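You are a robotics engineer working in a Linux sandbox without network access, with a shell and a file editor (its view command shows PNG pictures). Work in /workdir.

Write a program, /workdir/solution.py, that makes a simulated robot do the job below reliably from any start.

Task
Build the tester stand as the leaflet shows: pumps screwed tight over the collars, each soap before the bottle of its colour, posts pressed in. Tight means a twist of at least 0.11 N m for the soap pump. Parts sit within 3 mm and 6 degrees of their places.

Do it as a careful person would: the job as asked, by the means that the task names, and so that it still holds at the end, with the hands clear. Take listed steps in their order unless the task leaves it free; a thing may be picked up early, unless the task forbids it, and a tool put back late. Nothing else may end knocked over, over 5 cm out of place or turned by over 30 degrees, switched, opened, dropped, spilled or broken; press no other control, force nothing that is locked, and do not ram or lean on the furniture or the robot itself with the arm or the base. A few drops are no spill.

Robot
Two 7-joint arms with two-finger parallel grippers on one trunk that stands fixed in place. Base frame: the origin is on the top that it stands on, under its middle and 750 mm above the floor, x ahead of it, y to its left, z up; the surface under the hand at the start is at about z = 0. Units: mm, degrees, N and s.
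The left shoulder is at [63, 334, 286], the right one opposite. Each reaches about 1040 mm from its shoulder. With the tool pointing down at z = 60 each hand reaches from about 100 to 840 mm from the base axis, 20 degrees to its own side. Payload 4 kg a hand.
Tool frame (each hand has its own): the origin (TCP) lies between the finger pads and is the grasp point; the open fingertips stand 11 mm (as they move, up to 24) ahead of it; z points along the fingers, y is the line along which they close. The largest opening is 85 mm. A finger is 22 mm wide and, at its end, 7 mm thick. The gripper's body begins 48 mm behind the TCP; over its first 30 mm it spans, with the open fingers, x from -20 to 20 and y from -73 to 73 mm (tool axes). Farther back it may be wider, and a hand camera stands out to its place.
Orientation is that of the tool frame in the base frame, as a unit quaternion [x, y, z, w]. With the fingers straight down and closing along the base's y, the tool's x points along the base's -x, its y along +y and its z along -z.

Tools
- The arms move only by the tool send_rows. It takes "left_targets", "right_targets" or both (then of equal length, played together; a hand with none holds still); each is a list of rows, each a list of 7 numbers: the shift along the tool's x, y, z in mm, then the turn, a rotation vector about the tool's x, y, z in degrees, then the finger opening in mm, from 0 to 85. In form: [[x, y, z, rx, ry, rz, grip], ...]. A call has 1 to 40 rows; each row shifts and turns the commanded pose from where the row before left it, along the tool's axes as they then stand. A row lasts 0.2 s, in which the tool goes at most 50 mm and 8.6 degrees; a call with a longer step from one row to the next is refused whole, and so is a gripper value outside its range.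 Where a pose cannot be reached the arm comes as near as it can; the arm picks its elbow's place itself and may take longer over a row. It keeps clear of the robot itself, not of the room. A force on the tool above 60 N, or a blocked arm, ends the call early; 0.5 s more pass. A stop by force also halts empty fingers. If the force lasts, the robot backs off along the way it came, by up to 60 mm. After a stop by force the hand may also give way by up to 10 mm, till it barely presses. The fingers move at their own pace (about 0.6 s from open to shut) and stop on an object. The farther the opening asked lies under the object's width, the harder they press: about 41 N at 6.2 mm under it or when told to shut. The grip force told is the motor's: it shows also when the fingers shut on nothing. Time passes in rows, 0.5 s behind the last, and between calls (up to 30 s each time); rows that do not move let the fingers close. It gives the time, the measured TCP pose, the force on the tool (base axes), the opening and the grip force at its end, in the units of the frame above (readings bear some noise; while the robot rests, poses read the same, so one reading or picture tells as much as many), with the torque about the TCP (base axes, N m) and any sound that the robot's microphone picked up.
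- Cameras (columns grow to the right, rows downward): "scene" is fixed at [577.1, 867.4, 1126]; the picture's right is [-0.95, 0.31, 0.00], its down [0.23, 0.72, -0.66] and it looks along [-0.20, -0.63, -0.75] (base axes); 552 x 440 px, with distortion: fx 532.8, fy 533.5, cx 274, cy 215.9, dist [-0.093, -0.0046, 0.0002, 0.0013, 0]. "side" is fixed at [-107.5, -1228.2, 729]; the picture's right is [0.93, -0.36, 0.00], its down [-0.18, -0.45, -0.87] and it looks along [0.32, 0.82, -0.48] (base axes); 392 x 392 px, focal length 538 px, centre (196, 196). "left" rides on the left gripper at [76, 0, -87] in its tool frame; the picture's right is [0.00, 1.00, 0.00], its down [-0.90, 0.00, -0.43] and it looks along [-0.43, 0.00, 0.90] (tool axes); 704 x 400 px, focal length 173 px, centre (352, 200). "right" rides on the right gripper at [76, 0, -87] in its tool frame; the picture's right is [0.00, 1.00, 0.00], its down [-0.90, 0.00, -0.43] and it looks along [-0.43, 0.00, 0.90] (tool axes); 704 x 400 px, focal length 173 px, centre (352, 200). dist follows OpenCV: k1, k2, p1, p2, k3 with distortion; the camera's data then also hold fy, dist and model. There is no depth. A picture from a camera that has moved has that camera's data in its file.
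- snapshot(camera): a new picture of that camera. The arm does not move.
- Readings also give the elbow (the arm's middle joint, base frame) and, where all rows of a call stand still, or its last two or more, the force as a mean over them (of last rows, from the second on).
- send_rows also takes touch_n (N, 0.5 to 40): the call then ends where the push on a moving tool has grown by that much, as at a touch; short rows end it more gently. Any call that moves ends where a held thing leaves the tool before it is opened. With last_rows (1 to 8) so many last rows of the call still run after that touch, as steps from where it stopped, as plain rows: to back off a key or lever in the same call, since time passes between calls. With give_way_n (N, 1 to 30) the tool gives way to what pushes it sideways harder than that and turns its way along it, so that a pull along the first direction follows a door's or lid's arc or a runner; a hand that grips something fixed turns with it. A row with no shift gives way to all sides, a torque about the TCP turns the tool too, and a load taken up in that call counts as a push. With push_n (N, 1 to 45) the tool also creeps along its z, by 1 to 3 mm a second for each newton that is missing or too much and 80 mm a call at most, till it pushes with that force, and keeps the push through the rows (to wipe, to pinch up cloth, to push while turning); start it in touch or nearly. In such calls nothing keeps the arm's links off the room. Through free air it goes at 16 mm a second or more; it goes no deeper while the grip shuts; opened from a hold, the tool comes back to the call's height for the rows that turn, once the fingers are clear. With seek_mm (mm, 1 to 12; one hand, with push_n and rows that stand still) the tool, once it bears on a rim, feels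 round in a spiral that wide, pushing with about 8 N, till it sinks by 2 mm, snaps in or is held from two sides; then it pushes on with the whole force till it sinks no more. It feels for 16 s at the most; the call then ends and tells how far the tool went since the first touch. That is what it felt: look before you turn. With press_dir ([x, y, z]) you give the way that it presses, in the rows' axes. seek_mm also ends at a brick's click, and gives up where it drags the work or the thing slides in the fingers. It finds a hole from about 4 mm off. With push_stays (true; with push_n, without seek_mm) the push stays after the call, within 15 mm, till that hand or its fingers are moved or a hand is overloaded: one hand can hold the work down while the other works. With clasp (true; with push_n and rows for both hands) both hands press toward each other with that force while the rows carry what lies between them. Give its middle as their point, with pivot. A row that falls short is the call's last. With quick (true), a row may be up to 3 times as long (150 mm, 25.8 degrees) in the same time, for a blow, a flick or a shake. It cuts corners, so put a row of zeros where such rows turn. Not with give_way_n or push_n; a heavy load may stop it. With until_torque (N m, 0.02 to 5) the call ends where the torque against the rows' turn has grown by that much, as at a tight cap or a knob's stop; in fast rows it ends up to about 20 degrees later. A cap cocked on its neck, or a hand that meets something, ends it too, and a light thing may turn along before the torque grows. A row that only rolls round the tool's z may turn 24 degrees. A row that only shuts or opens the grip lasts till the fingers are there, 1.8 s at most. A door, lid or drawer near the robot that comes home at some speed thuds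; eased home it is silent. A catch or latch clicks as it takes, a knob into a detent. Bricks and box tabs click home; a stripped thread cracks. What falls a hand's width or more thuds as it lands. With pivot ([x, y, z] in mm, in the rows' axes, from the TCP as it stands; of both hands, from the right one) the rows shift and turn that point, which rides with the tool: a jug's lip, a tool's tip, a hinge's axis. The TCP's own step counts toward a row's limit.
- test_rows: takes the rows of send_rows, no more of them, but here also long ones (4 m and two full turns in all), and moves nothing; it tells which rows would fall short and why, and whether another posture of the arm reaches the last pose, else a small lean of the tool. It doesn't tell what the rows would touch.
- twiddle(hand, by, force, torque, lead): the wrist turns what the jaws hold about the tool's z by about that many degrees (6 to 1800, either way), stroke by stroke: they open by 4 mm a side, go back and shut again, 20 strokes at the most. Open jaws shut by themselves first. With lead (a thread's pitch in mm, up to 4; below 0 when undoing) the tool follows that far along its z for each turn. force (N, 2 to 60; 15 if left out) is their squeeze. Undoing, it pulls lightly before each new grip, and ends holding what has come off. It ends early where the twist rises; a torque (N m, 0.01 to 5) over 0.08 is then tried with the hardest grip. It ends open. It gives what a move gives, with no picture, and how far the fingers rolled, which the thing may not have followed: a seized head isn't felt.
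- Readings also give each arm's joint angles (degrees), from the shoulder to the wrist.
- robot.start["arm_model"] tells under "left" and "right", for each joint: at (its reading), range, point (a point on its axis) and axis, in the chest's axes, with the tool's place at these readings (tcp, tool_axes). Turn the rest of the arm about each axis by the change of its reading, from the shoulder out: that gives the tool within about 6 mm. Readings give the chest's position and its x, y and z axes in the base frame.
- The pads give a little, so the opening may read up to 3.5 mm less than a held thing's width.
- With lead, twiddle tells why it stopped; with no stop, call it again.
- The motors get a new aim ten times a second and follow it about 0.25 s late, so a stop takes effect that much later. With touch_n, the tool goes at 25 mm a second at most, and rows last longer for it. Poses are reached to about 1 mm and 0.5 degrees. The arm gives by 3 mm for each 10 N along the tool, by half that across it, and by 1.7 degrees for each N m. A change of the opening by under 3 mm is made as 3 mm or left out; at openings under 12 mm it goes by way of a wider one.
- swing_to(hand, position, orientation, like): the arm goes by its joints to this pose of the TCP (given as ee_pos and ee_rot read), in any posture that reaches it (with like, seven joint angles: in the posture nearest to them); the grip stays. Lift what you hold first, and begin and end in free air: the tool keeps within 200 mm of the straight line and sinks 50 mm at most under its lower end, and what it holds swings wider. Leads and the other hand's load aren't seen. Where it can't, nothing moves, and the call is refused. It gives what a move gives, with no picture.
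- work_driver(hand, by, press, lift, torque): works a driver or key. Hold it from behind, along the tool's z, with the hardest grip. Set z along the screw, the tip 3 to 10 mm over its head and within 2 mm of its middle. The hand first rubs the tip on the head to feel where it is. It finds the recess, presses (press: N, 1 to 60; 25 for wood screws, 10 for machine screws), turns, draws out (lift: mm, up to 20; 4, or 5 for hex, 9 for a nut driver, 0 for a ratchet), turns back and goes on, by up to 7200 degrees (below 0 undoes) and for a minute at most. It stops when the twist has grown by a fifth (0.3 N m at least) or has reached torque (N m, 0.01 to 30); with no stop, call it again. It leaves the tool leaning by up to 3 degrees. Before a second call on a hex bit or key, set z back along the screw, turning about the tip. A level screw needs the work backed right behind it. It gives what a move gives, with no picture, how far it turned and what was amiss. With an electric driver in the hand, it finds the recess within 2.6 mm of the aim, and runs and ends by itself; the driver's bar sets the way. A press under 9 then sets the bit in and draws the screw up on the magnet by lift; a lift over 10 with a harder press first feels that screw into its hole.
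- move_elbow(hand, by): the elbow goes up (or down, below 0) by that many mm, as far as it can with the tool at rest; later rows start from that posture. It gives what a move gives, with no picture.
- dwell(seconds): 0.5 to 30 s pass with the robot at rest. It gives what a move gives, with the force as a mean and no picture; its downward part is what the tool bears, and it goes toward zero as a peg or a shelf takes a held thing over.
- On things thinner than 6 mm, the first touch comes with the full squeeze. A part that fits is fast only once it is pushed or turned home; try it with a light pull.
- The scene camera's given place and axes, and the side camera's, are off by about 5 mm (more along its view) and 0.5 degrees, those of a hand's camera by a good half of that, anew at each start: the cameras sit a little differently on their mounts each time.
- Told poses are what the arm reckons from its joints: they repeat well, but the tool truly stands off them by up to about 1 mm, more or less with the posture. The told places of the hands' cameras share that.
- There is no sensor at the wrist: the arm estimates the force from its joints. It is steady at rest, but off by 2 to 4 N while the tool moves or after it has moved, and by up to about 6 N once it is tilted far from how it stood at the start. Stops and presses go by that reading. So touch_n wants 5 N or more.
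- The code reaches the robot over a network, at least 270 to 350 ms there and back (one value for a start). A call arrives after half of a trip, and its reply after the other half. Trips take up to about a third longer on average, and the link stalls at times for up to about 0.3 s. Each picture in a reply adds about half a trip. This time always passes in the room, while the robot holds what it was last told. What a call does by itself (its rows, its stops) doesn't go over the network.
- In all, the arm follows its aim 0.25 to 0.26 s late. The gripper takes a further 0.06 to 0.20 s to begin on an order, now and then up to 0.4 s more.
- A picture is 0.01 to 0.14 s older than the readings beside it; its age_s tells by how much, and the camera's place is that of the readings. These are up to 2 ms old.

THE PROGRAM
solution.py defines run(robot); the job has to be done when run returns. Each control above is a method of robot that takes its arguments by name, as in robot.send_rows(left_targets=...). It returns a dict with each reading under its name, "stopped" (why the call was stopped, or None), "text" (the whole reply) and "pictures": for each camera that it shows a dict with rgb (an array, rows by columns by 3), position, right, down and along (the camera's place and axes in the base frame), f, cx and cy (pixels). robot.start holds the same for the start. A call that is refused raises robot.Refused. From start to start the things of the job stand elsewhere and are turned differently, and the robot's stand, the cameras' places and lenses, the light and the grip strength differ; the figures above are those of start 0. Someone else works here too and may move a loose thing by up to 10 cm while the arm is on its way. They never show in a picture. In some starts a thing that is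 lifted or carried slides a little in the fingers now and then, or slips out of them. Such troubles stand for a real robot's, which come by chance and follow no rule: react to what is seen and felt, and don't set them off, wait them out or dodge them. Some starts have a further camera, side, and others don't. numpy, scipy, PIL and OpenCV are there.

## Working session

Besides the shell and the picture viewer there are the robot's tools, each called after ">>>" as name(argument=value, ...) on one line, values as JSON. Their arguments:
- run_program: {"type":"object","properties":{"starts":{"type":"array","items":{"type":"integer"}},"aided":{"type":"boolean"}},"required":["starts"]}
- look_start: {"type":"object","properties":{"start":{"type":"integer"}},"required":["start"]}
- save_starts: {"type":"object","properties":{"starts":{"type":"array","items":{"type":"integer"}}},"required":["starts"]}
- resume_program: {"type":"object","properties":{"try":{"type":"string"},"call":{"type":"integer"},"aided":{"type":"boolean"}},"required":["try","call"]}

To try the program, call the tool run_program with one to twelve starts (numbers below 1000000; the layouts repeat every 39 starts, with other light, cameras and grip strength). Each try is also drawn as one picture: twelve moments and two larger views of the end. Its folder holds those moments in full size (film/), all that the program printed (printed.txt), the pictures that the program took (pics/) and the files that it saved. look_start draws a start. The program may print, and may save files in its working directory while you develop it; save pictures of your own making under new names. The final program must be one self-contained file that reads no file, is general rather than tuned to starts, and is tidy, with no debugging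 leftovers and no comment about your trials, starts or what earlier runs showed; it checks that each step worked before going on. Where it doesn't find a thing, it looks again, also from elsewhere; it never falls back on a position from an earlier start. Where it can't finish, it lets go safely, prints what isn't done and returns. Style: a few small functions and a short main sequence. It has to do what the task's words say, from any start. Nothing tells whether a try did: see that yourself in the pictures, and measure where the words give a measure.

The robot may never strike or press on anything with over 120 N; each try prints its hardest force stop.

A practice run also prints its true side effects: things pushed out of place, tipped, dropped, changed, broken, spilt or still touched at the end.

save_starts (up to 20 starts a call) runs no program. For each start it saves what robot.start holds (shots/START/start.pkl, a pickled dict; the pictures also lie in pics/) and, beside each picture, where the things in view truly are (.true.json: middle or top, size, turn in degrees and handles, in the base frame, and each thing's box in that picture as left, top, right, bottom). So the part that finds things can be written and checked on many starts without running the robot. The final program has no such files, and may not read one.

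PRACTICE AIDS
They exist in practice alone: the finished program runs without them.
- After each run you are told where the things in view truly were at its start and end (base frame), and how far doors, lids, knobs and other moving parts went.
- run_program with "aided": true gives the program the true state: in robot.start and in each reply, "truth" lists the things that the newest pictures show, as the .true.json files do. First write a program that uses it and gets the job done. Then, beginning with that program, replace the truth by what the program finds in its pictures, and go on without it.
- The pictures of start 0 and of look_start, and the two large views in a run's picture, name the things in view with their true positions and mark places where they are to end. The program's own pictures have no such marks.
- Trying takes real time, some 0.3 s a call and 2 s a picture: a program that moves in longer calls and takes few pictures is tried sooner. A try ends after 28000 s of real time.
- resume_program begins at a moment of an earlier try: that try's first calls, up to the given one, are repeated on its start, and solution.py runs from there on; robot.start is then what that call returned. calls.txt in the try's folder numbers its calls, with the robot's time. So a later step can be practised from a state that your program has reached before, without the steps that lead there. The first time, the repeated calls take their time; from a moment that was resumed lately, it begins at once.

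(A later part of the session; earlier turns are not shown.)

```bash
cd /workdir; cat src/g_world.py; cat src/f_plan.py
```

```text
# ---------------------------------------------------------------- knowing the table

SCENTS = ("yellow", "pink", "teal")
LEAST_MERIT = {"base": 0.3, "leaflet": 0.2, "rack": 0.2, "post": 0.07, "foot": 0.1, "sign": 0.08, "carton": 0.15,
               "bottle": 0.12, "dish": 0.3, "holder": 0.3, "soap": 0.3, "collar": 0.25, "pump": 0.22, "flag": 0.1}
PROPS = {"pump": {"rack", "bottle"}, "sign": {"foot", "post"}}  # what these things need to stay upright
STOCK = ([("base", None), ("leaflet", None), ("leaflet", None), ("rack", None), ("post", None), ("post", None),
          ("foot", None), ("sign", None)] + [("carton", colour) for colour in ("purple", "green", "orange")] * 2
         + [("bottle", colour) for colour in SCENTS] + [("dish", None)] * 3 + [("holder", None)]
         + [("soap", colour) for colour in SCENTS] + [("collar", None)] * 3 + [("pump", None)] * 3 + [("flag", None)])


class World:
    def __init__(self, robot):
        self.arms, self.active = [Arm(robot, hand) for hand in HANDS], None
        self.table = find_table([View(p, white_point(p["rgb"])) for p in robot.start["pictures"].values()])
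        self.wall = Thing("wall", self.table)
        self.things = [Thing(kind, None, colour) for kind, colour in STOCK]
        self.things += [self.wall, Thing("mast", np.eye(4))] + [arm.column for arm in self.arms]
        self.base = self.things[0]

    def known(self, but=()):
        return [thing for thing in self.things if thing.T is not None and thing not in but]

    def loose(self):
        return [thing for thing in self.things if thing.kind in GRIPS and not thing.placed]

    def relief(self, arm, but=()):
        """What is in the way of this arm while the other one rests."""
        resting = [Thing("arm", pose(other.column.T[:3, 3], other.polar(other.rest)[0]))
                   for other in self.arms if other is not arm and other.rest is not None]
        return Relief(self.known(but) + resting)

    def covers(self, views, *but):
        return {view: view.cover(self.known(but)) for view in views}

    def on_table(self, point):
        x, y, _ = apply(inv(self.table), point)
        return -795 < x < -8 and y > 12

    def area(self, centre=None, half=0):
        """A grid over the part of the table that belongs to the job, or over a square of it."""
        low, high = np.array([-770, 25]), np.array([-15, 1230])
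        if centre is not None:
            middle = np.clip(apply(inv(self.table), centre)[:2], low, high)
            low, high = np.maximum(low, middle - half), np.minimum(high, middle + half)
        return apply(self.table, np.mgrid[low[0]:high[0]:4.0, low[1]:high[1]:4.0, 0:1.0][..., 0].transpose(1, 2, 0))


def likely_poses(world, thing, covers):
    """Where a thing is to be expected by its kind."""
    holders = {other.kind: other.T for other in world.known()}
    if thing.kind == "post" and "rack" in holders:
        return [holders["rack"] @ pose([x, 0, 4]) for x in (-104, -58, 58, 104)]
    if thing.kind == "sign" and "foot" in holders:
        return [holders["foot"] @ pose([0, 0, 5])]
    if thing.kind == "leaflet":
        rests = [world.table @ pose([-100, y, 0]) for y in range(300, 1600, 200)]
        return [climb(thing, nearest(covers, T[:3, 3]), T, [30, 120, 0, 0, 0, 4])[0] for T in rests]
    return []


def credit(world, thing, T, covers):
    """Fits the thing from a rough pose; a fit that has nothing to keep it so has less merit."""
    merit, T = judge(thing, T, covers)
    points = apply(T, thing.skin)
    near = {other.kind for other in world.known([thing, world.wall]) if other.distance(points).min() < 10}
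    if thing.kind in PROPS and lean_of(T) < 20:
        return merit * (1 if near & PROPS[thing.kind] else 0.35), T
    return merit * (1 if near or stands(T) or apply(T, thing.middle)[2] < 28 else 0.6), T


def find(world, thing, views, area):
    """Finds the thing in the views, where it was or else in the area; tells whether it did."""
    covers, least = world.covers(views, thing), LEAST_MERIT[thing.kind]
    rough = [thing.T] * (thing.T is not None) + likely_poses(world, thing, covers)
    fits = [(0, np.eye(4))] + [credit(world, thing, T, covers) for T in rough]
    if thing.T is not None:
        thing.last = thing.centre
    for count in (8, 14) if thing.kind != "leaflet" else ():
        if max(merit for merit, _ in fits) > min(1.8 * least, 0.45):
            break
        if thing.last is not None:  # it may lie on the base
            area = area * [1, 1, 0] - Relief([world.base]).gaps(area[:, :, None] * [1, 1, 0], [0])[0][..., None] * UP
        rough = guesses(thing, covers, area, count)
        rough += [T @ pose(yaw=180) for T in rough if thing is world.base]
        fits += [credit(world, thing, T, covers) for T in rough if world.on_table(apply(T, thing.middle))]

    def trust(fit):
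        moved = thing.T is not None and norm(apply(fit[1], thing.middle) - thing.centre) > 40
        return fit[0] > least, fit[0] * (0.6 if moved else 1)

    merit, T = max(fits, key=trust)
    note("find", thing, merit, T, "moved", norm(T[:3, 3] - thing.T[:3, 3]) if thing.T is not None else None, len(fits))
    thing.T = T if merit > least else None
    return merit > least


def calibrate(world, views):
    """Finds how each hand's camera truly sits, from the finger pads and, once it is known, the base."""
    base = world.base.T
    sights = [(Thing("pads", view.tool), view, np.int16(np.where(view.rim, FAR, -FAR)))
              for view in views if view.opening > 84]
    if base is not None:
        sights += [(world.base, view, cover) for view, cover in world.covers(views, world.base).items()
                   if norm(view.T[:3, 3] - base[:3, 3]) < 620]

    def place(x):
        for arm, offset in zip(world.arms, x[:12].reshape(2, 6)):
            arm.lens = twist(offset)
        for view in views:
            view.T = view.told @ view.arm.lens
        if base is not None:
            world.base.T = base @ pose([x[12], x[13], 0], x[14])

    align(sights, place, [4, 4, 6, *[0.01 if base is None else 0.35] * 3] * 2 + [5, 5, 2], (14, 10, 6, 4, 3, 2, 2))
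    for view in views:
        view.mask_hand(view.opening)


def way(world, arm, goal, floor, least_ease):
    """A route to above the goal; a load is carried low, and empty fingers are drawn in where that opens a way."""
    floor = min([floor] + [T[2, 3] + arm.headroom(T, floor - T[2, 3]) for T in (arm.T, goal) if T[2, 3] < floor])
    relief, load = world.relief(arm, [arm.held]), [apply(arm.hold, arm.held.skin)] if arm.held else []
    for opening in [round(arm.width)] if arm.held else [round(arm.opening), 48, 14]:
        paths = routes(arm, relief, arm.T, goal, np.vstack([hand_skin(opening, opening), *load]), floor, least_ease)
        if arm.held:
            paths = sorted(paths, key=lambda path: max(T[2, 3] for T in path) + 6 * len(path))
            note("paths", arm.held, [(round(max(T[2, 3] for T in path)), len(path)) for path in paths])
        for path in paths:
            arm.opening = min(arm.opening, opening)
            return line(arm.T, path[0], 20 if arm.held else 45) + path
    arm.mishaps.append(goal)
    raise Trouble(f"there is no way for the {arm.hand} arm")


def travel(world, arm, goal, floor=150):
    """Takes the hand up and over to above the goal; the other arm is first sent to rest."""
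    if world.active not in (None, arm):
        travel(world, world.active, world.active.rest)
    world.active = arm
    for least_ease in (-4, 0, 5):
        arm.raise_elbow()
        path = way(world, arm, goal, floor, least_ease)
        stopped = arm.follow(path)
        if stopped:
            break
        if arm.off(path[-1]) < 12:
            return
    raise Trouble(f"the {arm.hand} arm did not get to its goal: {stopped}")


def vantage(world, point, height, arms=None, spins=(0, -70, 70)):
    """The arm and the tool pose that bring a camera most easily to this height above the point."""
    spots = point * [1, 1, 0] + np.vstack([[height * UP]] + [circle(radius, height, n=8) for radius in (70, 150, 260)])
    best = []
    for arm in arms or world.arms:
        poses = np.array([[tool(spot, heading(spot - arm.shoulder) + spin) @ pose(-CAMERA) for spin in spins]
                          for spot in spots])
        cost = strain(arm, world.relief(arm), poses, hand_skin(85, 85) * [1.2, 1.2, 1])
        cost += norm((spots - point)[:, :2], axis=1)[:, None] / 100 + abs(norm((point - arm.shoulder)[:2]) - 480) / 500
        best.append((cost.min() + 0.3 * (arm is not world.active), arm, poses.reshape(-1, 4, 4)[cost.argmin()]))
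    return min(best, key=lambda option: option[0])[1:]


def visit(world, stops):
    """Pictures from those of the (arm, tool pose) stops that the hands get to."""
    views = []
    for arm, T in sorted(stops, key=lambda stop: stop[0] is not world.active):
        with suppress(Trouble):
            arm.opening = arm.opening if arm.held else 85.0
            travel(world, arm, T, T[2, 3])
            views.append(arm.look())
    return views


def look_around(world, points, height):
    """Pictures from this height above the points."""
    stops = [vantage(world, point, height) for point in points]
    return visit(world, sorted(stops, key=lambda stop: -stop[0].side * stop[0].polar(stop[1])[0]))


def wake(world):
    """Brings each arm into its elbow-up posture and chooses where it rests."""
    for arm in world.arms:
        bearing, distance = arm.polar(arm.T)[:2]
        home = arm.from_polar([bearing, min(distance, 380), 340, 0, 0, 0])
        above = shifted(arm.T, UP * max(340 - arm.T[2, 3], 0))
        arm.follow(line(arm.T, above) + line(above, shifted(above, home[:3, 3] - above[:3, 3])))
        arm.swing(home)
        aside = heading(world.table[:, 0]) + arm.side * np.r_[75, 90, 105, 60:-120:-15]
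        rests = arm.from_polar([[bearing, 400, 340, 0, 0, 0] for bearing in aside])
        relief, skin = world.relief(arm), hand_skin(85, 85) * [1.3, 1.3, 1]
        arm.rest = next((T for T in rests if any(routes(arm, relief, arm.T, T, skin, 340))), home)
        travel(world, arm, arm.rest)


def survey(world, distances=(180, 480), first=130, height=425):
    """Looks the table over in rows at these distances from the wall and searches for all that isn't known."""
    points = [apply(world.table, np.array([-x, y, 0.0])) for y in range(first, 1200, 240) for x in distances]
    views, fresh = look_around(world, points, height), world.base.T is None
    if fresh:
        calibrate(world, views)
        world.table = world.wall.T = find_table(views)
        if find(world, world.base, views, world.area()):
            calibrate(world, views)
    for thing in world.things + world.loose():
        if thing.T is None:
            find(world, thing, views, world.area())
    if fresh and world.base.T is not None:
        sharpen(world, views)


def sharpen(world, views):
    """Calibrates anew with close-ups of the base from all round, and fits what was found in the views again."""
    stops = [vantage(world, world.base.centre, 250, [arm], [spin]) for arm in world.arms for spin in (-120, 0, 120)]
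    views = views + visit(world, stops)
    calibrate(world, views)
    for thing in world.known([world.base]):
        if thing.kind in LEAST_MERIT:
            thing.T = judge(thing, thing.T, world.covers(views, thing))[1]


def review(world, point):
    """Looks from several sides at the surroundings of a point and finds the loose things there anew."""
    views = look_around(world, point + np.vstack([circle(120, 0, n=4), [0, 0, 0]]), 320)
    near = [thing for thing in world.loose() if thing.T is None or norm((thing.centre - point)[:2]) < 160]
    for thing in sorted(near, key=lambda thing: thing.T is None) + near:
        find(world, thing, views, world.area(point, 260))


def search(world, things):
    """Searches till the things are known: first where they were last, then all over the table."""
    for thing in things:
        if thing.T is None and thing.last is not None:
            review(world, thing.last)
    for rows in [((180, 480), 130, 425), ((80, 330, 580), 60, 370), ((220, 420, 640), 180, 330)]:
        if any(thing.T is None for thing in things):
            survey(world, *rows)


def carry_along(world, before):
    """Moves all that is placed on the base as the base has moved."""
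    for thing in world.things:
        if thing.placed:
            thing.T = world.base.T @ inv(before) @ thing.T


def track(world, views, carriers):
    """Follows the base, and the parts that carry the next one; tells whether they are about where they were."""
    base, group = world.base, [world.base, *carriers]
    before = [thing.T for thing in group]
    sights = [(thing, view, cover) for thing in group for view, cover in world.covers(views, thing).items()]

    def place(x):
        for thing, T in zip(group, before):
            thing.T = before[0] @ pose([x[0], x[1], 0], x[2]) @ inv(before[0]) @ T

    match = align(sights, place, [4, 4, 1], (8, 5, 3, 2, 2))
    found = base.T if match > 0.5 else before[0]
    note("track", match, (inv(before[0]) @ base.T)[:2, 3], spin_of(inv(before[0]) @ base.T))
    place(np.zeros(3))
    base.T = found
    carry_along(world, before[0])
    for host in carriers[:1]:
        T = host.T  #D
        refine(host, world.covers(views, host), [0.3, 0.3, 0, 0, 0, 0], (3, 2, 2))
        note("host", (host.T - T)[:2, 3])
    return match > 0.5 and norm((found - before[0])[:3, 3]) < 6


def find_base(world):
    """Finds the base anew after it has been moved."""
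    base, before = world.base, world.base.T
    views = look_around(world, base.centre + circle(110, 0, n=3), 400)
    covers = {view: view.cover([thing for thing in world.known([base]) if not thing.placed]) for view in views}
    rough = [T @ pose(yaw=turn) for T in guesses(base, covers, world.area(base.centre, 260)) for turn in (0, 180)]
    merit, T = max((judge(base, T, covers) for T in [before, *rough]), key=lambda fit: fit[0])
    note("find base", merit, T, before)
    if merit > 0.15:
        base.T = T
        carry_along(world, before)


# ---------------------------------------------------------------- keeping clear

class Relief:
    """On a grid over the table, the tops of the things that stand there and the undersides of those that overhang."""
    CELL, GRAIN, CORNER, SIZE = 1.5, 3, np.array([-450, -1150]), np.array([950, 1500])

    def __init__(self, things):
        self.tall = [thing for thing in things if thing.centre[2] > 120 and thing.radius > 150]
        self.maps = {0: np.full((*self.SIZE, 2), [0, -FAR * self.GRAIN], "i2")}
        for thing in things:
            for solid in thing.solids:
                self.add(thing.T, solid)

    def cells(self, points):
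        return np.clip(((points[..., :2] - self.CORNER) / self.CELL + 0.5).astype(int), 0, self.SIZE - 1)

    def add(self, T, solid):
        cells = self.cells(apply(T, solid.corners))
        window = tuple(slice(low, high + 1) for low, high in zip(cells.min(0), cells.max(0)))
        places = np.dstack(np.mgrid[window]) * self.CELL + self.CORNER - T[:2, 3]
        normals = solid.planes[:, :3] @ T[:3, :3].T + 1e-7
        z = T[2, 3] - (places @ normals[:, :2].T + solid.planes[:, 3]) / normals[:, 2]
        top, bottom = z[..., normals[:, 2] > 0].min(-1), z[..., normals[:, 2] < 0].max(-1)
        layers = np.where(np.dstack([bottom < 220, bottom >= 220]), np.dstack([top, -bottom]), -FAR)
        layers = np.where((top > bottom)[..., None], np.clip(layers, -FAR, FAR), -FAR)
        self.maps[0][window] = np.maximum(self.maps[0][window], np.rint(layers * self.GRAIN))

    def gaps(self, points, margins, headroom=0):
        """For each margin, how far each set of points stays above all that is within this margin beside them."""
        cells, z, gaps = self.cells(points) @ [self.SIZE[1], 1], points[..., 2], []
        for margin in margins:
            if margin not in self.maps:
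                disc = cv2.getStructuringElement(cv2.MORPH_ELLIPSE, (2 * round(margin / self.CELL) + 1,) * 2)
                self.maps[margin] = cv2.dilate(self.maps[0], disc)
            layers = self.maps[margin].reshape(-1, 2).take(cells, axis=0) / np.float32(self.GRAIN)
            gaps.append(np.where(z + headroom > -layers[..., 1], -FAR, z - layers[..., 0]).min(-1, initial=FAR))
        return np.array(gaps)

    def elbow_room(self, arm, poses):
        """For a stack of tool poses, how far the arm's links stay from the tall things."""
        _, elbow, wrist = arm.posture(poses)
        links = np.vstack([np.linspace(elbow, wrist, 6), np.linspace(arm.shoulder, elbow, 4)[1:3]])
        return np.min([thing.distance(links).min(0) for thing in self.tall if thing is not arm.column], axis=0) - 50


def strain(arm, relief, poses, skin):
    """How awkward each tool pose is; infinite where it is out of reach or the hand would meet something."""
    flat = poses.reshape(-1, 4, 4)
    ease = np.minimum(arm.ease(flat), arm.ease(shifted(flat, 70 * UP)))
    lean = 180 - lean_of(flat)
    cost = 2 * ramp(ease, 25, 0) ** 2 + (lean / 45) ** 2 + (arm.posture(flat)[0][:, 6] / 300) ** 2
    cost += 3 * ramp(-arm.side * flat[:, 1, 3], 200, 500) * ramp(flat[:, 0, 3], 450, 200)  # by the other arm's foot
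    cost[(ease < 0) | (lean > 92)] = np.inf
    for T in arm.mishaps:
        cost += 1.5 * (norm((flat - T)[:, :2, 3], axis=1) < 40) * (norm((flat - T)[:, :3, :3], axis=(1, 2)) < 0.6)
    within = np.flatnonzero(cost < np.inf)
    for part in np.array_split(within, len(within) // 100 + 1) if len(within) else []:
        near = relief.gaps(apply(flat[part], skin), (1.5, 4.5, 9), 130) < 0.5
        room = relief.elbow_room(arm, flat[part])
        cost[part] += np.where(near[0] | (room < 0), np.inf, 1.5 * near[1] + 0.5 * near[2] + ramp(room, 40, 0))
    return cost.reshape(poses.shape[:-2])


def routes(arm, relief, start, goal, skin, floor, least_ease=-4):
    """Yields the ways from above the start to above the goal, the straightest first, each as low as is safe."""
    a, b = arm.polar(start), arm.polar(goal)
    skin = skin[relief.gaps(apply(start, skin)[:, None], [1.5])[0] > -280]  # what is by a tall thing has to leave it
    for radius in (None, 420, 230):
        stops = [a] + [np.array([p[0], radius, p[2], 0, 0, p[5]]) for p in (a, b) if radius] + [b]
        path = np.vstack([arm.arc(p, q) for p, q in zip(stops, stops[1:])])
        steps = np.abs(np.subtract.outer(*[np.arange(len(path))] * 2))
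        for gap in relief.gaps(apply(path, skin), (15, 4.5, 1.5)):
            need = np.maximum(path[:, 2, 3] + np.maximum(25 - gap, 0), floor)
            raised = path.copy()
            raised[:, 2, 3] = (need - 5 * np.maximum(steps - 4, 0)).max(1)
            for i in np.flatnonzero(arm.ease(raised[:8]) < -2):  # at the edge of its reach the tool rises on its way
                raised[i] = shifted(path[i], UP * arm.headroom(path[i], raised[i, 2, 3] - path[i, 2, 3]))
            jumps = np.r_[False, np.abs(np.diff(arm.posture(raised)[0], axis=0)).max(1) > 20]
            awkward = (arm.ease(raised) < least_ease) | jumps
            close = (relief.gaps(apply(raised, skin), [1.5])[0] < 0) | (relief.elbow_room(arm, raised) < -5)
            if not any(bad[min(np.argmin(bad), 8):].any() for bad in (awkward, close)):  # a bad start may be left
                yield [raised[0], *raised[:-1:4], raised[-1]]
                break


# ---------------------------------------------------------------- choosing grasps

# The height of the pinch, how far the tips reach past it, the width there, its price, the turn round the thing's
# axis, and the turn round the tool's own.
Grip = namedtuple("Grip", "height depth width price yaw spin", defaults=(0, 0, 0))
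GRIPS = {
    "bottle": [Grip(56, 8, 40), Grip(84, 8, 21.6, 2.5), Grip(15, 4, 40, 5)]
    + [Grip(84, 3, 21.6, 5, yaw) for yaw in (-30, -18, 18, 30)],
    "collar": [Grip(5, 3.5, 38), Grip(7, 3.5, 38, 0.7), Grip(8.5, 3.5, 38, 2)],
    "pump": [Grip(11, 6.5, 28.7), Grip(11, 3.5, 28.7, 1.5), Grip(-13, 5, 11.2, 2), Grip(-35, 4, 4.6, 3),
             Grip(-48, 4, 4.6, 3.3), Grip(-58, 4, 4.6, 3.5), Grip(-66, 4, 4.6, 4),
             Grip(8, -7.5, 17, 3, spin=90), Grip(8, -7.5, 17, 3, spin=-90)],
    "dish": [Grip(10, 5, 55), Grip(14, 4.5, 55, 0.1), Grip(16.5, 4.5, 55, 1)],
    "soap": [Grip(10, 5.5, 39), Grip(18.5, 4.5, 39, 0.1), Grip(20.5, 4.5, 39, 1.5)],
    "holder": [Grip(45, 9, 40)],
    "post": [Grip(125, 10, 16), Grip(120, 2, 16, 3), Grip(120, -1.5, 22, 3, yaw=90)],
    "sign": [Grip(52, 10, 3)],
}
PERIODS = {"bottle": 90, "post": 180, "sign": 180}  # after how many degrees a thing looks the same; the rest is round
TILTS = np.unique(np.outer([-1, 1], [0, 5, 10, 20, 30, 37, 45, 55, 70, 80, 90, 97, 105, 120]))
ROLLS = (0, -12, 12, -24, 24, -36, 36, -48, 48, -60, 60)
Plan = namedtuple("Plan", "cost arm pick put goal width")
NO_PLAN = Plan(np.inf, *[None] * 5)


def grasps(kind, grip):
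    """The tool's poses on a thing, one for each tilt; flat things are held with the pads' lower corner."""
    slides = np.clip(TILTS / 5, -5, 5) * (kind in ("collar", "dish", "soap"))
    return np.array([tool(grip.height * UP, grip.yaw, tilt)
                     @ pose([-slide, 0, grip.depth - fingertip(grip.width)], grip.spin)
                     for tilt, slide in zip(TILTS, slides)])


def turned(kind, T, rolls=(0,)):
    """The poses that are as good as T; of a lying thing, those with its y axis level or, if it is round, so rolled."""
    period = PERIODS.get(kind, 15)
    if lean_of(T) < 25:
        turns = np.arange(0, 360, period)
    elif kind in PERIODS:
        turns = period * round(heading(T[2]) / period) + np.array([0, 180])
    else:
        turns = heading(T[2]) + np.add.outer([0, 180], rolls).ravel()
    return T @ twist(turns[:, None] * [0, 0, 0, 0, 0, 1])


def openings(kind, width):
    """How far the fingers open to take a thing and to let it go."""
    return width + 10, 54 if kind == "pump" and width > 20 else width + 7


def holds(arm, relief, thing, poses, letting_go, wanted=True):
    """For each of the thing's poses and each grasp that is wanted: the cost of the tool's best turn, and its pose."""
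    grips, actual = GRIPS[thing.kind], poses[0] is thing.T
    turns = [turned(thing.kind, T, ROLLS if actual else (0,)) for T in poses]
    turns = np.array([np.resize(stack, (max(map(len, turns)), 4, 4)) for stack in turns])
    costs = np.full((len(poses), len(grips), len(TILTS)), np.inf)
    tools = np.zeros(costs.shape + (4, 4))
    own = Relief([thing]) if actual else None
    wanted = np.broadcast_to(wanted, (1, costs[0].size)).reshape(costs[0].shape)
    for i, grip in enumerate(grips):
        tilts = wanted[i] & (TILTS == 90 if grip.spin else True)
        if not tilts.any():
            continue
        opening = openings(thing.kind, grip.width)[letting_go]
        options = turns[:, None] @ grasps(thing.kind, grip)[tilts, None]
        if grip.width < 6:  # for a thin tube the fingertips go as far down as the table lets them
            tips = np.vstack([solid.corners for solid in gripper(opening)[:2]])
            lowest = options[..., 2, 3] + (options[..., 2, :3] @ tips.T).min(-1)
            options = shifted(options, np.clip(1 - lowest, 0, 6)[..., None] * UP)
        cost = strain(arm, relief, options, hand_skin(opening, grip.width)) + grip.price / 2
        if actual:
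            within = cost < np.inf
            gaps = own.gaps(apply(options[within], hand_skin(opening, opening)), [0])[0]
            cost[within] += np.where(gaps < 0, np.inf, 0)
            cost += 0.1 * norm(options[..., :3, :3] - arm.T[:3, :3], axis=(-2, -1)) + 2 * np.abs(options[..., 2, 1])
        if letting_go and thing.kind == "pump" and lean_of(poses[0]) < 25:  # the camera is to see tube and bottle
            cost += (1.5 * (TILTS < 0) + (TILTS > 60))[tilts, None]
        costs[:, i, tilts] = cost.min(-1)
        tools[:, i, tilts] = np.take_along_axis(options, cost.argmin(-1)[..., None, None, None], 2)[:, :, 0]
    return costs.reshape(len(poses), -1), tools.reshape(len(poses), -1, 4, 4)


def best_plan(world, thing, goals, onward=0.0, ignored=()):
    """The easiest way to carry the thing to one of the goals; onward is what each of them costs later."""
    best = NO_PLAN
    for arm in sorted(world.arms, key=lambda arm: arm is not world.active):
        relief = world.relief(arm, [thing, *ignored])
        pick_cost, picks = holds(arm, relief, thing, [thing.T], False)
        wanted = pick_cost < min(best.cost, pick_cost.min() + 2 if len(goals) > 1 else np.inf)
        put_cost, puts = holds(arm, relief, thing, goals, True, wanted)
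        cost = pick_cost + put_cost + np.reshape(onward, (-1, 1)) + 0.4 * (arm is not world.active)
        for grasp in np.argsort(cost.min(0))[:8]:
            pick, width = picks[0, grasp], GRIPS[thing.kind][grasp // len(TILTS)].width
            skin = hand_skin(width + 10, width)
            if cost[:, grasp].min() < best.cost and any(routes(arm, relief, arm.T, pick, skin, 0)):
                for goal in np.argsort(cost[:, grasp])[:3]:
                    if cost[goal, grasp] < best.cost and any(routes(arm, relief, pick, puts[goal, grasp], skin, 0)):
                        best = Plan(cost[goal, grasp], arm, pick, puts[goal, grasp], goals[goal], width)
    return best


def free_poses(world, thing):
    """Poses in which the thing can be left on free spots of the table."""
    if thing.kind == "sign":
        return likely_poses(world, thing, {})
    spots = apply(world.table, np.mgrid[-700:-200:35.0, 90:1120:35.0, 0:1.0].reshape(3, -1).T)
    spots = spots[spots[:, 0] > 80]  # both arms get to what is ahead of the mast
    room = np.min([other.distance(spots + z * UP) for other in world.known([thing]) for z in (8, 60)], axis=0)
    rests = RESTS.get(thing.kind, []) + FALLEN.get(thing.kind, [])
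    lying = [rest for rest in rests if rest[1] == 90 and (thing.kind == "pump" or lean_of(thing.T) > 25)]
    room -= thing.radius if lying else 28
    liking = np.minimum(room, 70) - norm(spots - world.base.centre, axis=1) / 20
    chosen = []
    for i in np.argsort(-liking):
        if room[i] > 15 and len(chosen) < 10 and all(norm(spots[i] - spot) > 100 for spot in chosen):
            chosen.append(spots[i])
    poses = [pose(spot + height * UP, yaw, pitch, roll) @ pose(-thing.middle * UP)
             for height, pitch, roll, *_ in lying for spot in chosen for yaw in range(0, 360, 45)]
    if thing.kind == "pump":
        return poses
    return poses + [pose(spot, yaw) for spot in chosen for yaw in range(0, PERIODS.get(thing.kind, 1), 30)]


def relay_plan(world, thing, goal, ignored=()):
    """The easiest way to set the thing down where it can be taken better."""
    poses, onward = free_poses(world, thing), []
    if not poses or thing.kind == "sign":
        return NO_PLAN
    for arm in world.arms:
        relief = world.relief(arm, [thing])
        put_cost = holds(arm, relief, thing, [goal], True)[0]
        wanted = put_cost < put_cost.min() + 1.2
        onward.append((holds(arm, relief, thing, poses, False, wanted)[0] + put_cost).min(1))
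    return best_plan(world, thing, poses, np.minimum(np.min(onward, axis=0), 15) + 2, ignored)
```

```bash
cd /workdir; sed -n 1,135p src/b_view.py; cat src/d_search.py
```

```text
# ---------------------------------------------------------------- pictures

def log_colour(rgb, blur):
    """Per pixel log(G / R), log(G / B) and log(G)."""
    L = np.log(cv2.GaussianBlur(rgb.astype("f4"), (0, 0), blur) + 4)
    return np.dstack([L[..., 1] - L[..., 0], L[..., 1] - L[..., 2], L[..., 1]])


def settle(colours, centre, radius):
    """The mode of the colours next to a guess of its hue."""
    for _ in range(5):
        near = colours[norm(colours[:, :2] - centre[:2], axis=1) < radius]
        if len(near) < 60:
            break
        centre = np.median(near, axis=0)
    return centre


GREEN = np.array([0.145, 0.055])  # how the table's colour stands off white


def bright_colours(rgb):
    colours = log_colour(rgb, 1.2)[::3, ::3].reshape(-1, 3)
    return colours[colours[:, 2] > 3.9]


def white_point(rgb):
    """How the camera renders white: nearly as the walls and the floor, which show beside the table's green."""
    colours = bright_colours(rgb)

    def crowd(tint):
        return np.sum(norm(colours[:, :2] - tint, axis=1) < 0.04)

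    tints = np.mgrid[-0.16:0.17:0.02, -0.1:0.2:0.02].reshape(2, -1).T
    grey = max(tints, key=lambda tint: crowd(tint) * (crowd(tint + GREEN) + 300))
    return settle(colours, grey, 0.07)[:2] + [0.005, -0.008]


HUES = {  # hue, its tolerance, least saturation
    "wood": (113, 16, 0.22), "yellow": (101, 11, 0.3), "red": (178, 14, 0.3), "pink": (-161, 17, 0.13),
    "teal": (-1, 16, 0.3), "blue": (-48, 20, 0.25), "purple": (-105, 20, 0.2), "green": (76, 14, 0.25),
    "orange": (120, 14, 0.4),
}


def ramp(x, low, high):
    return np.clip((x - low) / (high - low), 0, 1)


class View:
    """A picture with its camera; tints are told relative to white, brightness relative to the table's."""

    def __init__(self, data, white):
        self.rgb, self.white = data["rgb"], white
        self.table = settle(bright_colours(self.rgb), np.r_[white + GREEN, 4.8], 0.05)
        self.scale = np.array([data["f"], data.get("fy", data["f"])])
        self.centre = np.array([data["cx"], data["cy"]]) - 0.5
        self.dist = data.get("dist")
        self.told = np.eye(4)
        self.told[:3] = np.array([data[k] for k in ("right", "down", "along", "position")]).T
        self.T = self.told
        self.blind = self.rim = np.pad(np.zeros(np.array(self.rgb.shape[:2]) - 8, "u1"), 4, constant_values=1)
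        self.maps = {}

    def project(self, points):
        """Pixels and depths of points."""
        p = (points - self.T[:3, 3]) @ self.T[:3, :3]
        xy = p[..., :2] / np.maximum(p[..., 2:], 1.0)
        if self.dist is not None:
            r = np.minimum((xy ** 2).sum(-1, keepdims=True), 1.0)
            xy = xy * (1 + self.dist[0] * r + self.dist[1] * r * r)
        return xy * self.scale + self.centre, p[..., 2]

    def paint(self, image, corners, value):
        """Fills what a convex body covers in the picture."""
        depth = (corners - self.T[:3, 3]) @ self.T[:3, 2] - 10
        front, back = corners[depth > 0, None], corners[depth <= 0]
        if len(front):
            share = depth[depth > 0, None] / (depth[depth > 0, None] - depth[depth <= 0])
            cut = (front + share[..., None] * (back - front)).reshape(-1, 3)
            uv = self.project(np.vstack([front[:, 0], cut]))[0]
            cv2.fillConvexPoly(image, cv2.convexHull(np.int32(uv * 8)), float(value), shift=3)

    def mask_hand(self, opening):
        image, self.opening = self.rim.copy(), opening
        for solid in gripper(opening)[:10]:
            self.paint(image, apply(self.tool, solid.corners), 1)
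        self.blind = cv2.dilate(image, np.ones((5, 5)))

    def cover(self, things):
        """Per pixel, the height below which one of the things, or the gripper, may hide a point."""
        image = np.full(self.blind.shape, -FAR, "i2")
        bodies = [apply(thing.T, solid.corners) for thing in things for solid in thing.solids]
        for top, i in sorted((body[:, 2].max(), i) for i, body in enumerate(bodies)):
            self.paint(image, bodies[i], top)
        return np.where(self.blind, np.int16(FAR), cv2.dilate(image, np.ones((3, 3))))

    def likeness(self, colour, uv):
        """From 0 to 1, how well the pixels have this colour."""
        if colour not in self.maps:
            a, b, light = cv2.split(log_colour(self.rgb, 0.7) - np.float32([*self.white, self.table[2]]))
            saturation = np.hypot(a, b)
            if colour in HUES:
                hue, tolerance, least = HUES[colour]
                off = np.abs(wrap(np.degrees(np.arctan2(b, a)) - hue))
                like = ramp(off, 1.3 * tolerance, 0.7 * tolerance) * ramp(saturation, 0.7 * least, 1.1 * least)
                like *= ramp(light, -2.0, -1.6)
            elif colour == "white":
                like = ramp(a, 0.1, 0.05) * ramp(saturation, 0.16, 0.11) * ramp(light, -0.9, -0.5)
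            elif colour == "steel":
                like = ramp(a, 0.1, 0.05) * ramp(saturation, 0.2, 0.13)
            elif colour == "paper":
                like = ramp(a, 0.1, 0.05)
            elif colour == "dark":
                like = ramp(light, -0.15, -0.35)
            elif colour == "black":
                like = ramp(light, -0.7, -1.0) * ramp(saturation, 0.45, 0.33)
            else:
                like = ramp(light, -0.3, -0.6) * ramp(b, -0.15, -0.08) * ramp(saturation, 0.5, 0.4)
            self.maps[colour] = np.uint8(255 * like + 0.5)
        return read(self.maps[colour], uv) / 255

    def table_mask(self):
        c = log_colour(self.rgb, 1.2) - self.table
        mask = (np.hypot(c[..., 0], c[..., 1]) < 0.065) & (c[..., 2] > -1.0)
        return mask.astype("u1")


def read(image, uv, blend=cv2.INTER_LINEAR):
    """The image's values at a 2-d array of pixel places."""
    return cv2.remap(image, uv.astype("f4"), None, blend, borderMode=cv2.BORDER_REPLICATE)




# ---------------------------------------------------------------- searching for things

RANDOM = np.random.default_rng(0)


def support(points, colour, covers):
    """For a 2-d array of points, the share of the views that show the colour there."""
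    votes, total = 0.0, 0.03
    for view, cover in covers.items():
        uv, depth = view.project(points)
        weight = 9e4 / ((points - view.T[:3, 3]) ** 2).sum(-1)
        weight *= (depth > 20) & (read(cover, uv, cv2.INTER_NEAREST) < points[..., 2] + 1)
        votes, total = votes + weight * view.likeness(colour, uv), total + weight
    return votes / total


def contrast(thing, poses, covers):
    """For a stack of poses, how much more the thing's colour shows inside it than around it."""
    shares = support(apply(poses, np.vstack([thing.inner, thing.outer])), thing.colour, covers)
    return shares[:, :len(thing.inner)].mean(1) - 0.8 * shares[:, len(thing.inner):].mean(1)


def peaks(thing, covers, area, height, count):
    """The places at this height in the area (a grid of 4 mm) where the thing's colour stands out most."""
    field = support(area + height * UP, thing.colour, covers).astype("f4")
    width = np.clip(np.ptp(thing.solids[0].corners, axis=0)[:2].mean() / 2, 12, 100) / 4
    blob = cv2.GaussianBlur(field, (0, 0), 0.6 * width) - 0.9 * cv2.GaussianBlur(field, (0, 0), 1.8 * width)
    top = (blob == cv2.dilate(blob, np.ones((9, 9)))) & (blob > max(0.03, 0.35 * blob.max()))
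    return (area + height * UP)[top][np.argsort(-blob[top])[:count]]


def climb(thing, covers, rest, free):
    """Tries poses about a first guess, ever closer to the best ones.

    free tells how far they may differ in x, y, z, in the turn about the thing's own axis, in pitch and in yaw.
    """
    pivot = pose(apply(rest, thing.solids[0].centre), heading(rest[:3, 1]) - 90)
    x = RANDOM.uniform(-1, 1, (160, 6)) * free
    for share in np.geomspace(0.6, 0.05, 8):
        moves = twist(x * [0, 0, 0, 0, 0, 1]) @ twist(x * [1, 1, 1, 0, 1, 0])
        poses = pivot @ moves @ inv(pivot) @ rest @ twist(x[:, 3:4] * [0, 0, 0, 0, 0, 1])
        score = contrast(thing, poses, covers)
        x = np.tile(x[np.argsort(-score)[:5]], (10, 1))
        x[5:] += RANDOM.normal(size=(45, 6)) * RANDOM.integers(2, size=(45, 6)) * np.minimum(free, 70) * share
    return poses[score.argmax()], score.max()


def nearest(covers, point, count=5):
    """Of the views that have the point in sight, the nearest ones."""
    def order(view):
        uv, depth = view.project(point[None, None])
        hidden = depth[0, 0] < 20 or read(covers[view], uv)[0, 0] > point[2] + 1
        return norm(view.T[:3, 3] - point) + 500 * hidden
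    return {view: covers[view] for view in sorted(covers, key=order)[:count]}


RESTS = {  # how things may rest: the height of their origin, their pitch and roll, and how free height and pitch are
    "pump": [(14.4, 90, 0, 2, 8), (45, 60, 0, 25, 25), (86, 0, 0, 2, 8)],
    "post": [(4, 0, 0, 0, 0)], "sign": [(5, 0, 0, 0, 0)],
}
FALLEN = {  # how they may also rest after a fall
    "bottle": [(20, 90, 0, 4, 8)], "holder": [(20, 90, 0, 4, 8)], "soap": [(19.5, 90, 0, 2, 4)],
    "post": [(11, 90, 0, 4, 6), (8, 90, 90, 4, 6)], "collar": [(5, 0, 0, 5, 25)], "dish": [(6, 0, 0, 6, 25)],
}


def stands(T):
    """Whether a pose is upright on the table, or in a rack on it."""
    return T[2, 2] > 0.9999 and T[2, 3] < 5.5


def guesses(thing, covers, area, count=8):
    """Rough poses for the thing in the area."""
    found, slack = [], min(4 + thing.radius ** 2 / 500, 45)
    rests = RESTS.get(thing.kind, [(0, 0, 0, 0, 0)]) + FALLEN.get(thing.kind, []) * (thing.last is not None)
    for height, pitch, roll, rise, lean in rests:
        rest = pose(height * UP, 0, pitch, roll)
        anchor = apply(rest, thing.solids[0].centre)
        for point in peaks(thing, covers, area, anchor[2], count):
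            uneven = point[2] > anchor[2] + 1
            free = [slack, slack, rise + 8 * uneven, 180 * (thing.kind == "pump"), lean + 15 * uneven, 180]
            found.append(climb(thing, nearest(covers, point), shifted(rest, point - anchor), free))
    found.sort(key=lambda f: -f[1])
    return [T for T, score in found[:count] if score > 0.5 * found[0][1]]


def bed(thing, covers):
    """Fits a thing that is seen nearly on the table so that it rests on it, with no part sunk in."""
    def lowest(solids):
        return min(apply(thing.T, np.vstack([solid.corners for solid in solids])), key=lambda point: point[2])

    touch = lowest(thing.solids[:1])
    if abs(touch[2]) < 6:
        thing.T, pivot = shifted(thing.T, -touch[2] * UP), pose(touch * [1, 1, 0])
        refine(thing, covers, [3, 3, 0, 2, 2, 2], (4, 2, 2), pivot)
        sunk = lowest(thing.solids) - pivot[:3, 3]
        if sunk[2] < 0 and norm(sunk) > 40:
            turn = np.cross(UP, sunk) * np.degrees(sunk[2] / norm(sunk) ** 2)
            thing.T = pivot @ twist([0, 0, 0, *turn]) @ inv(pivot) @ thing.T


def judge(thing, T, covers):
    """Fits the thing from a rough pose, to far and to near edges; gives the better fit's merit (0 to 1) and pose."""
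    thing, fits = Thing(thing.kind, T, thing.colour), []
    near, free = nearest(covers, thing.centre), not stands(T)
    for reaches in (8, 5, 3, 2, 2), (3, 2, 2):
        thing.T = T
        match = refine(thing, near, [4, 4, 4 * free, 5 * free, 5 * free, 6], reaches)
        fits.append((match * max(contrast(thing, thing.T[None], near)[0], 0), thing.T))
    merit, thing.T = fits[1] if fits[1][0] > 1.1 * fits[0][0] else fits[0]
    if free:
        bed(thing, near)
    share = 0.45 if thing.kind == "post" and free else 1  # the rack leaves no more than this of a post in sight
    return share * merit, thing.T
```

```bash
cd /workdir; ls src; cat src/a_*.py src/e_arm.py; sed -n '135,400p' src/b_view.py
```

```text
a_head.py
b_view.py
c_things.py
d_fit.py
d_search.py
e_arm.py
f_plan.py
g_world.py
h_job.py
"""Builds the tester stand of the leaflet with two arms. Units: mm, degrees, N."""
from collections import namedtuple
from contextlib import suppress
from functools import cache

import cv2
import numpy as np
from scipy.ndimage import gaussian_filter1d
from scipy.spatial import ConvexHull
from scipy.spatial.transform import Rotation

HANDS = ("left", "right")
UP = np.array([0.0, 0.0, 1.0])
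FAR = 1e4
inv, norm = np.linalg.inv, np.linalg.norm


class Trouble(Exception):
    """A step did not work."""


FAULTS = (Trouble, ValueError, IndexError, cv2.error)  # a picture that shows nothing useful may also upset a fit


# ---------------------------------------------------------------- poses

def pose(position=(0, 0, 0), yaw=0.0, pitch=0.0, roll=0.0):
    """A 4 x 4 pose; it turns about z, then about the new y, then about the new z."""
    T = np.eye(4)
    T[:3, :3] = Rotation.from_euler("ZYZ", [yaw, pitch, roll], degrees=True).as_matrix()
    T[:3, 3] = position
    return T


def shifted(T, shift):
    T = T.copy()
    T[..., :3, 3] += shift
    return T


def at_height(T, height):
    return shifted(T, UP * (height - T[2, 3]))


def twist(x):
    """The pose for a shift x[:3] and a rotation vector x[3:]."""
    x = np.array(x, float)
    T = np.tile(np.eye(4), x.shape[:-1] + (1, 1))
    T[..., :3, :3] = Rotation.from_rotvec(x[..., 3:], degrees=True).as_matrix()
    T[..., :3, 3] = x[..., :3]
    return T


def apply(T, points):
    """The points moved by a pose, or by each of a stack of poses."""
    return points @ np.swapaxes(T[..., :3, :3], -1, -2) + (T[:3, 3] if T.ndim == 2 else T[:, None, :3, 3])


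def heading(v):
    return np.degrees(np.arctan2(v[1], v[0]))


def wrap(angle, period=360.0):
    return (angle + period / 2) % period - period / 2


def spin_of(T):
    """How far a pose is turned about z, apart from its lean."""
    return heading([T[0, 0] + T[1, 1], T[1, 0] - T[0, 1]])


def lean_of(T):
    """How far the z axis of a pose, or of each of a stack, is off the upright."""
    return np.degrees(np.arccos(np.clip(T[..., 2, 2], -1, 1)))


# ---------------------------------------------------------------- the arms

UPPER_ARM, FOREARM, HAND_LENGTH = 420.8, 314.3, 309.3
DOWN = np.diag([1.0, -1.0, -1.0, 1.0])
CAMERA = np.array([76.0, 0.0, -87.0])
LOWEST = np.array([-150, -120, -FAR, 18, -115, 5, -168])
HIGHEST = np.array([150, 120, FAR, 143, 115, 113, 168])


def tool(position, yaw, tilt=0.0):
    """The tool pointing down with its camera toward yaw; tilt leans its back end toward the camera's side."""
    return pose(position, yaw, tilt) @ DOWN


def line(A, B, step=45.0, turn=8.0):
    """Poses on the straight way from A to B, without A."""
    spin = Rotation.from_matrix(A[:3, :3].T @ B[:3, :3]).as_rotvec(degrees=True)
    shift = B[:3, 3] - A[:3, 3]
    n = int(max(norm(shift) / step, norm(spin) / turn)) + 1
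    return [shifted(A @ twist(np.r_[0, 0, 0, spin * k / n]), shift * k / n) for k in range(1, n + 1)]


class Arm:
    """An arm with its tool's pose T; what it holds has the pose hold in the tool frame."""

    def __init__(self, robot, hand):
        self.robot, self.hand, self.side = robot, hand, 1 if hand == "left" else -1
        self.shoulder = np.array([*robot.start["arm_model"][hand]["point"][0][:2], robot.start["chest position"][2]])
        self.column = Thing("column", pose(self.shoulder * [1, 1, 0]))
        self.opening, self.held, self.hold, self.rest, self.mishaps = 85.0, None, None, None, []
        self.lens, self.white = np.eye(4), white_point(robot.start["pictures"][hand]["rgb"])
        self.heard = ""
        self.update(robot.start)

    def update(self, reading):
        self.reading = reading
        self.heard += str(reading.get("heard", ""))
        self.T = pose(self.told("ee_pos"))
        self.T[:3, :3] = Rotation.from_quat(self.told("ee_rot")).as_matrix()
        if self.held:
            self.held.T = self.T @ self.hold

    def told(self, name):
        return np.array(self.reading[f"{self.hand}_{name}"])

    def call(self, control, **arguments):
        try:
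            self.update(getattr(self.robot, control)(**arguments))
        except self.robot.Refused as refusal:
            raise Trouble(f"the {self.hand} arm refused a move: {refusal}") from None
        return self.reading["stopped"]

    def look(self):
        view = View(self.robot.snapshot(camera=self.hand)["pictures"][self.hand], self.white)
        view.arm, view.tool, view.T = self, self.T, view.told @ self.lens
        view.mask_hand(round(float(self.told("width"))))
        return view

    def posture(self, T):
        """For poses of the tool, with the elbow up: the joint angles, the elbow and the wrist."""
        wrist = T[..., :3, 3] - HAND_LENGTH * T[..., :3, 2]
        d = wrist - self.shoulder
        span, turn = norm(d, axis=-1), np.arctan2(d[..., 1], d[..., 0])
        bend = np.arccos(np.clip((span ** 2 - UPPER_ARM ** 2 - FOREARM ** 2) / (2 * UPPER_ARM * FOREARM), -1, 1))
        lean = np.arccos(d[..., 2] / span) - np.arctan2(FOREARM * np.sin(bend), UPPER_ARM + FOREARM * np.cos(bend))
        elbow = self.shoulder + UPPER_ARM * np.stack(
            [np.sin(lean) * np.cos(turn), np.sin(lean) * np.sin(turn), np.cos(lean)], -1)
        forearm = Rotation.from_euler("ZY", np.stack([turn, lean + bend], -1)).as_matrix()
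        R = np.swapaxes(forearm, -1, -2) @ T[..., :3, :3]
        swivel, nod = np.arctan2(R[..., 1, 2], R[..., 0, 2]), np.arccos(np.clip(R[..., 2, 2], -1, 1))
        spin = np.arctan2(R[..., 0, 1] - R[..., 1, 0], -R[..., 0, 0] - R[..., 1, 1])
        joints = [-self.side * turn, lean, 0 * turn, bend, self.side * swivel, nod, self.side * (spin - swivel)]
        return np.degrees(np.stack(joints, -1)), elbow, wrist

    def ease(self, T):
        """How many degrees the joints stay off their limits; below 0 the pose is out of reach."""
        q = self.posture(T)[0]
        return np.minimum(HIGHEST - q, q - LOWEST).min(-1)

    def headroom(self, T, rise):
        """As much of this rise from the pose as the tool can make."""
        return next((z for z in np.arange(rise, 0, -5) if self.ease(shifted(T, z * UP)) > -2), 0)

    def follow(self, path, **options):
        """Sends the tool along the poses; tells why it was stopped, if it was."""
        poses = [self.T] + [T for A, B in zip([self.T, *path], path) for T in line(A, B, 49, 8.4)]
        steps = inv(poses[:-1]) @ poses[1:]
        turns = Rotation.from_matrix(steps[:, :3, :3]).as_rotvec(degrees=True)
        rows = np.c_[steps[:, :3, 3], turns, np.full(len(steps), self.opening)].tolist()
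        for first in range(0, len(rows), 40):
            stopped = self.call("send_rows", **{self.hand + "_targets": rows[first:first + 40]}, **options)
            if self.held and self.told("width") < self.width - 2.5:
                lost, self.held = self.held, None
                lost.last, lost.T = lost.centre, None
                raise Trouble(f"the {lost} slipped out of the fingers")
            if stopped:
                return stopped
        return None

    def move(self, T, step=45.0, **options):
        return self.follow(line(self.T, T, step), **options)

    def off(self, T):
        return norm(self.T[:3, 3] - T[:3, 3])

    def grip(self, opening):
        self.opening, self.held = min(opening, 85.0), None
        self.follow([self.T])
        self.width = float(self.told("width"))

    def swing(self, T):
        self.call("swing_to", hand=self.hand, position=T[:3, 3].tolist(), like=self.posture(T)[0].tolist(),
                  orientation=Rotation.from_matrix(T[:3, :3]).as_quat().tolist())

    def raise_elbow(self):
        sag = self.posture(self.T)[1][2] - self.told("elbow")[2]
        if sag > 35:
            self.call("move_elbow", hand=self.hand, by=float(sag))

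    def polar(self, T):
        """The wrist's bearing and distance from the shoulder, the tool's height, its lean and its spin."""
        d = T[:3, 3] - HAND_LENGTH * T[:3, 2] - self.shoulder
        R = pose(yaw=-heading(d)) @ T @ DOWN
        lean = Rotation.from_matrix((R @ pose(yaw=-spin_of(R)))[:3, :3]).as_rotvec(degrees=True)
        return np.array([heading(d), norm(d[:2]), T[2, 3], lean[0], lean[1], spin_of(R)])

    def from_polar(self, values):
        """The pose, or the stack of poses, for such values."""
        bearing, distance, height, lean_x, lean_y, spin = np.array(values, float).T[..., None]
        turn = np.array([0, 0, 0, 0, 0, 1])
        T = twist(bearing * turn) @ twist(np.concatenate([distance, 0 * spin, height, lean_x, lean_y, 0 * spin], -1))
        T = T @ twist(spin * turn) @ DOWN
        return shifted(T, (self.shoulder + HAND_LENGTH * T[..., :3, 2]) * [1, 1, 0])

    def arc(self, a, b):
        """Poses from the polar values a to b, some 10 mm apart."""
        d = b - a
        length = norm([np.radians(d[0]) * max(a[1], b[1]), d[1], d[2]]) + np.radians(norm(d[3:5])) * HAND_LENGTH
        n = max(length / 10.5, (abs(d[0] + d[5]) + norm(d[3:5])) / 2, abs(d[0]) / 2)
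        return self.from_polar(np.linspace(a, b, int(n) + 2))

def find_table(views):
    """The table's frame: the origin in its right corner at the wall, x into the wall."""
    grid = np.dstack([*np.mgrid[-600:1200:5.0, -1200:1200:5.0], np.zeros((360, 480))])
    seen = np.zeros(grid.shape[:2], "u1")
    for view in views:
        mask = cv2.morphologyEx(view.table_mask(), cv2.MORPH_OPEN, np.ones((5, 5)))
        seen |= read(mask * (view.blind == 0), view.project(grid)[0])
    _, labels, stats, _ = cv2.connectedComponentsWithStats(cv2.dilate(seen, np.ones((5, 5))))
    points = grid[(seen > 0) & (stats[labels, 4] > 1500)]

    def limits(yaw):
        return np.percentile(apply(pose(yaw=-yaw), points[::3]), [0.1, 99.9], axis=0)

    yaw = min(np.arange(-80, 80, 0.5), key=lambda a: np.ptp(limits(a)[:, 0]))
    low, high = limits(yaw)
    return pose(yaw=yaw) @ pose([high[0], low[1], 0])
```

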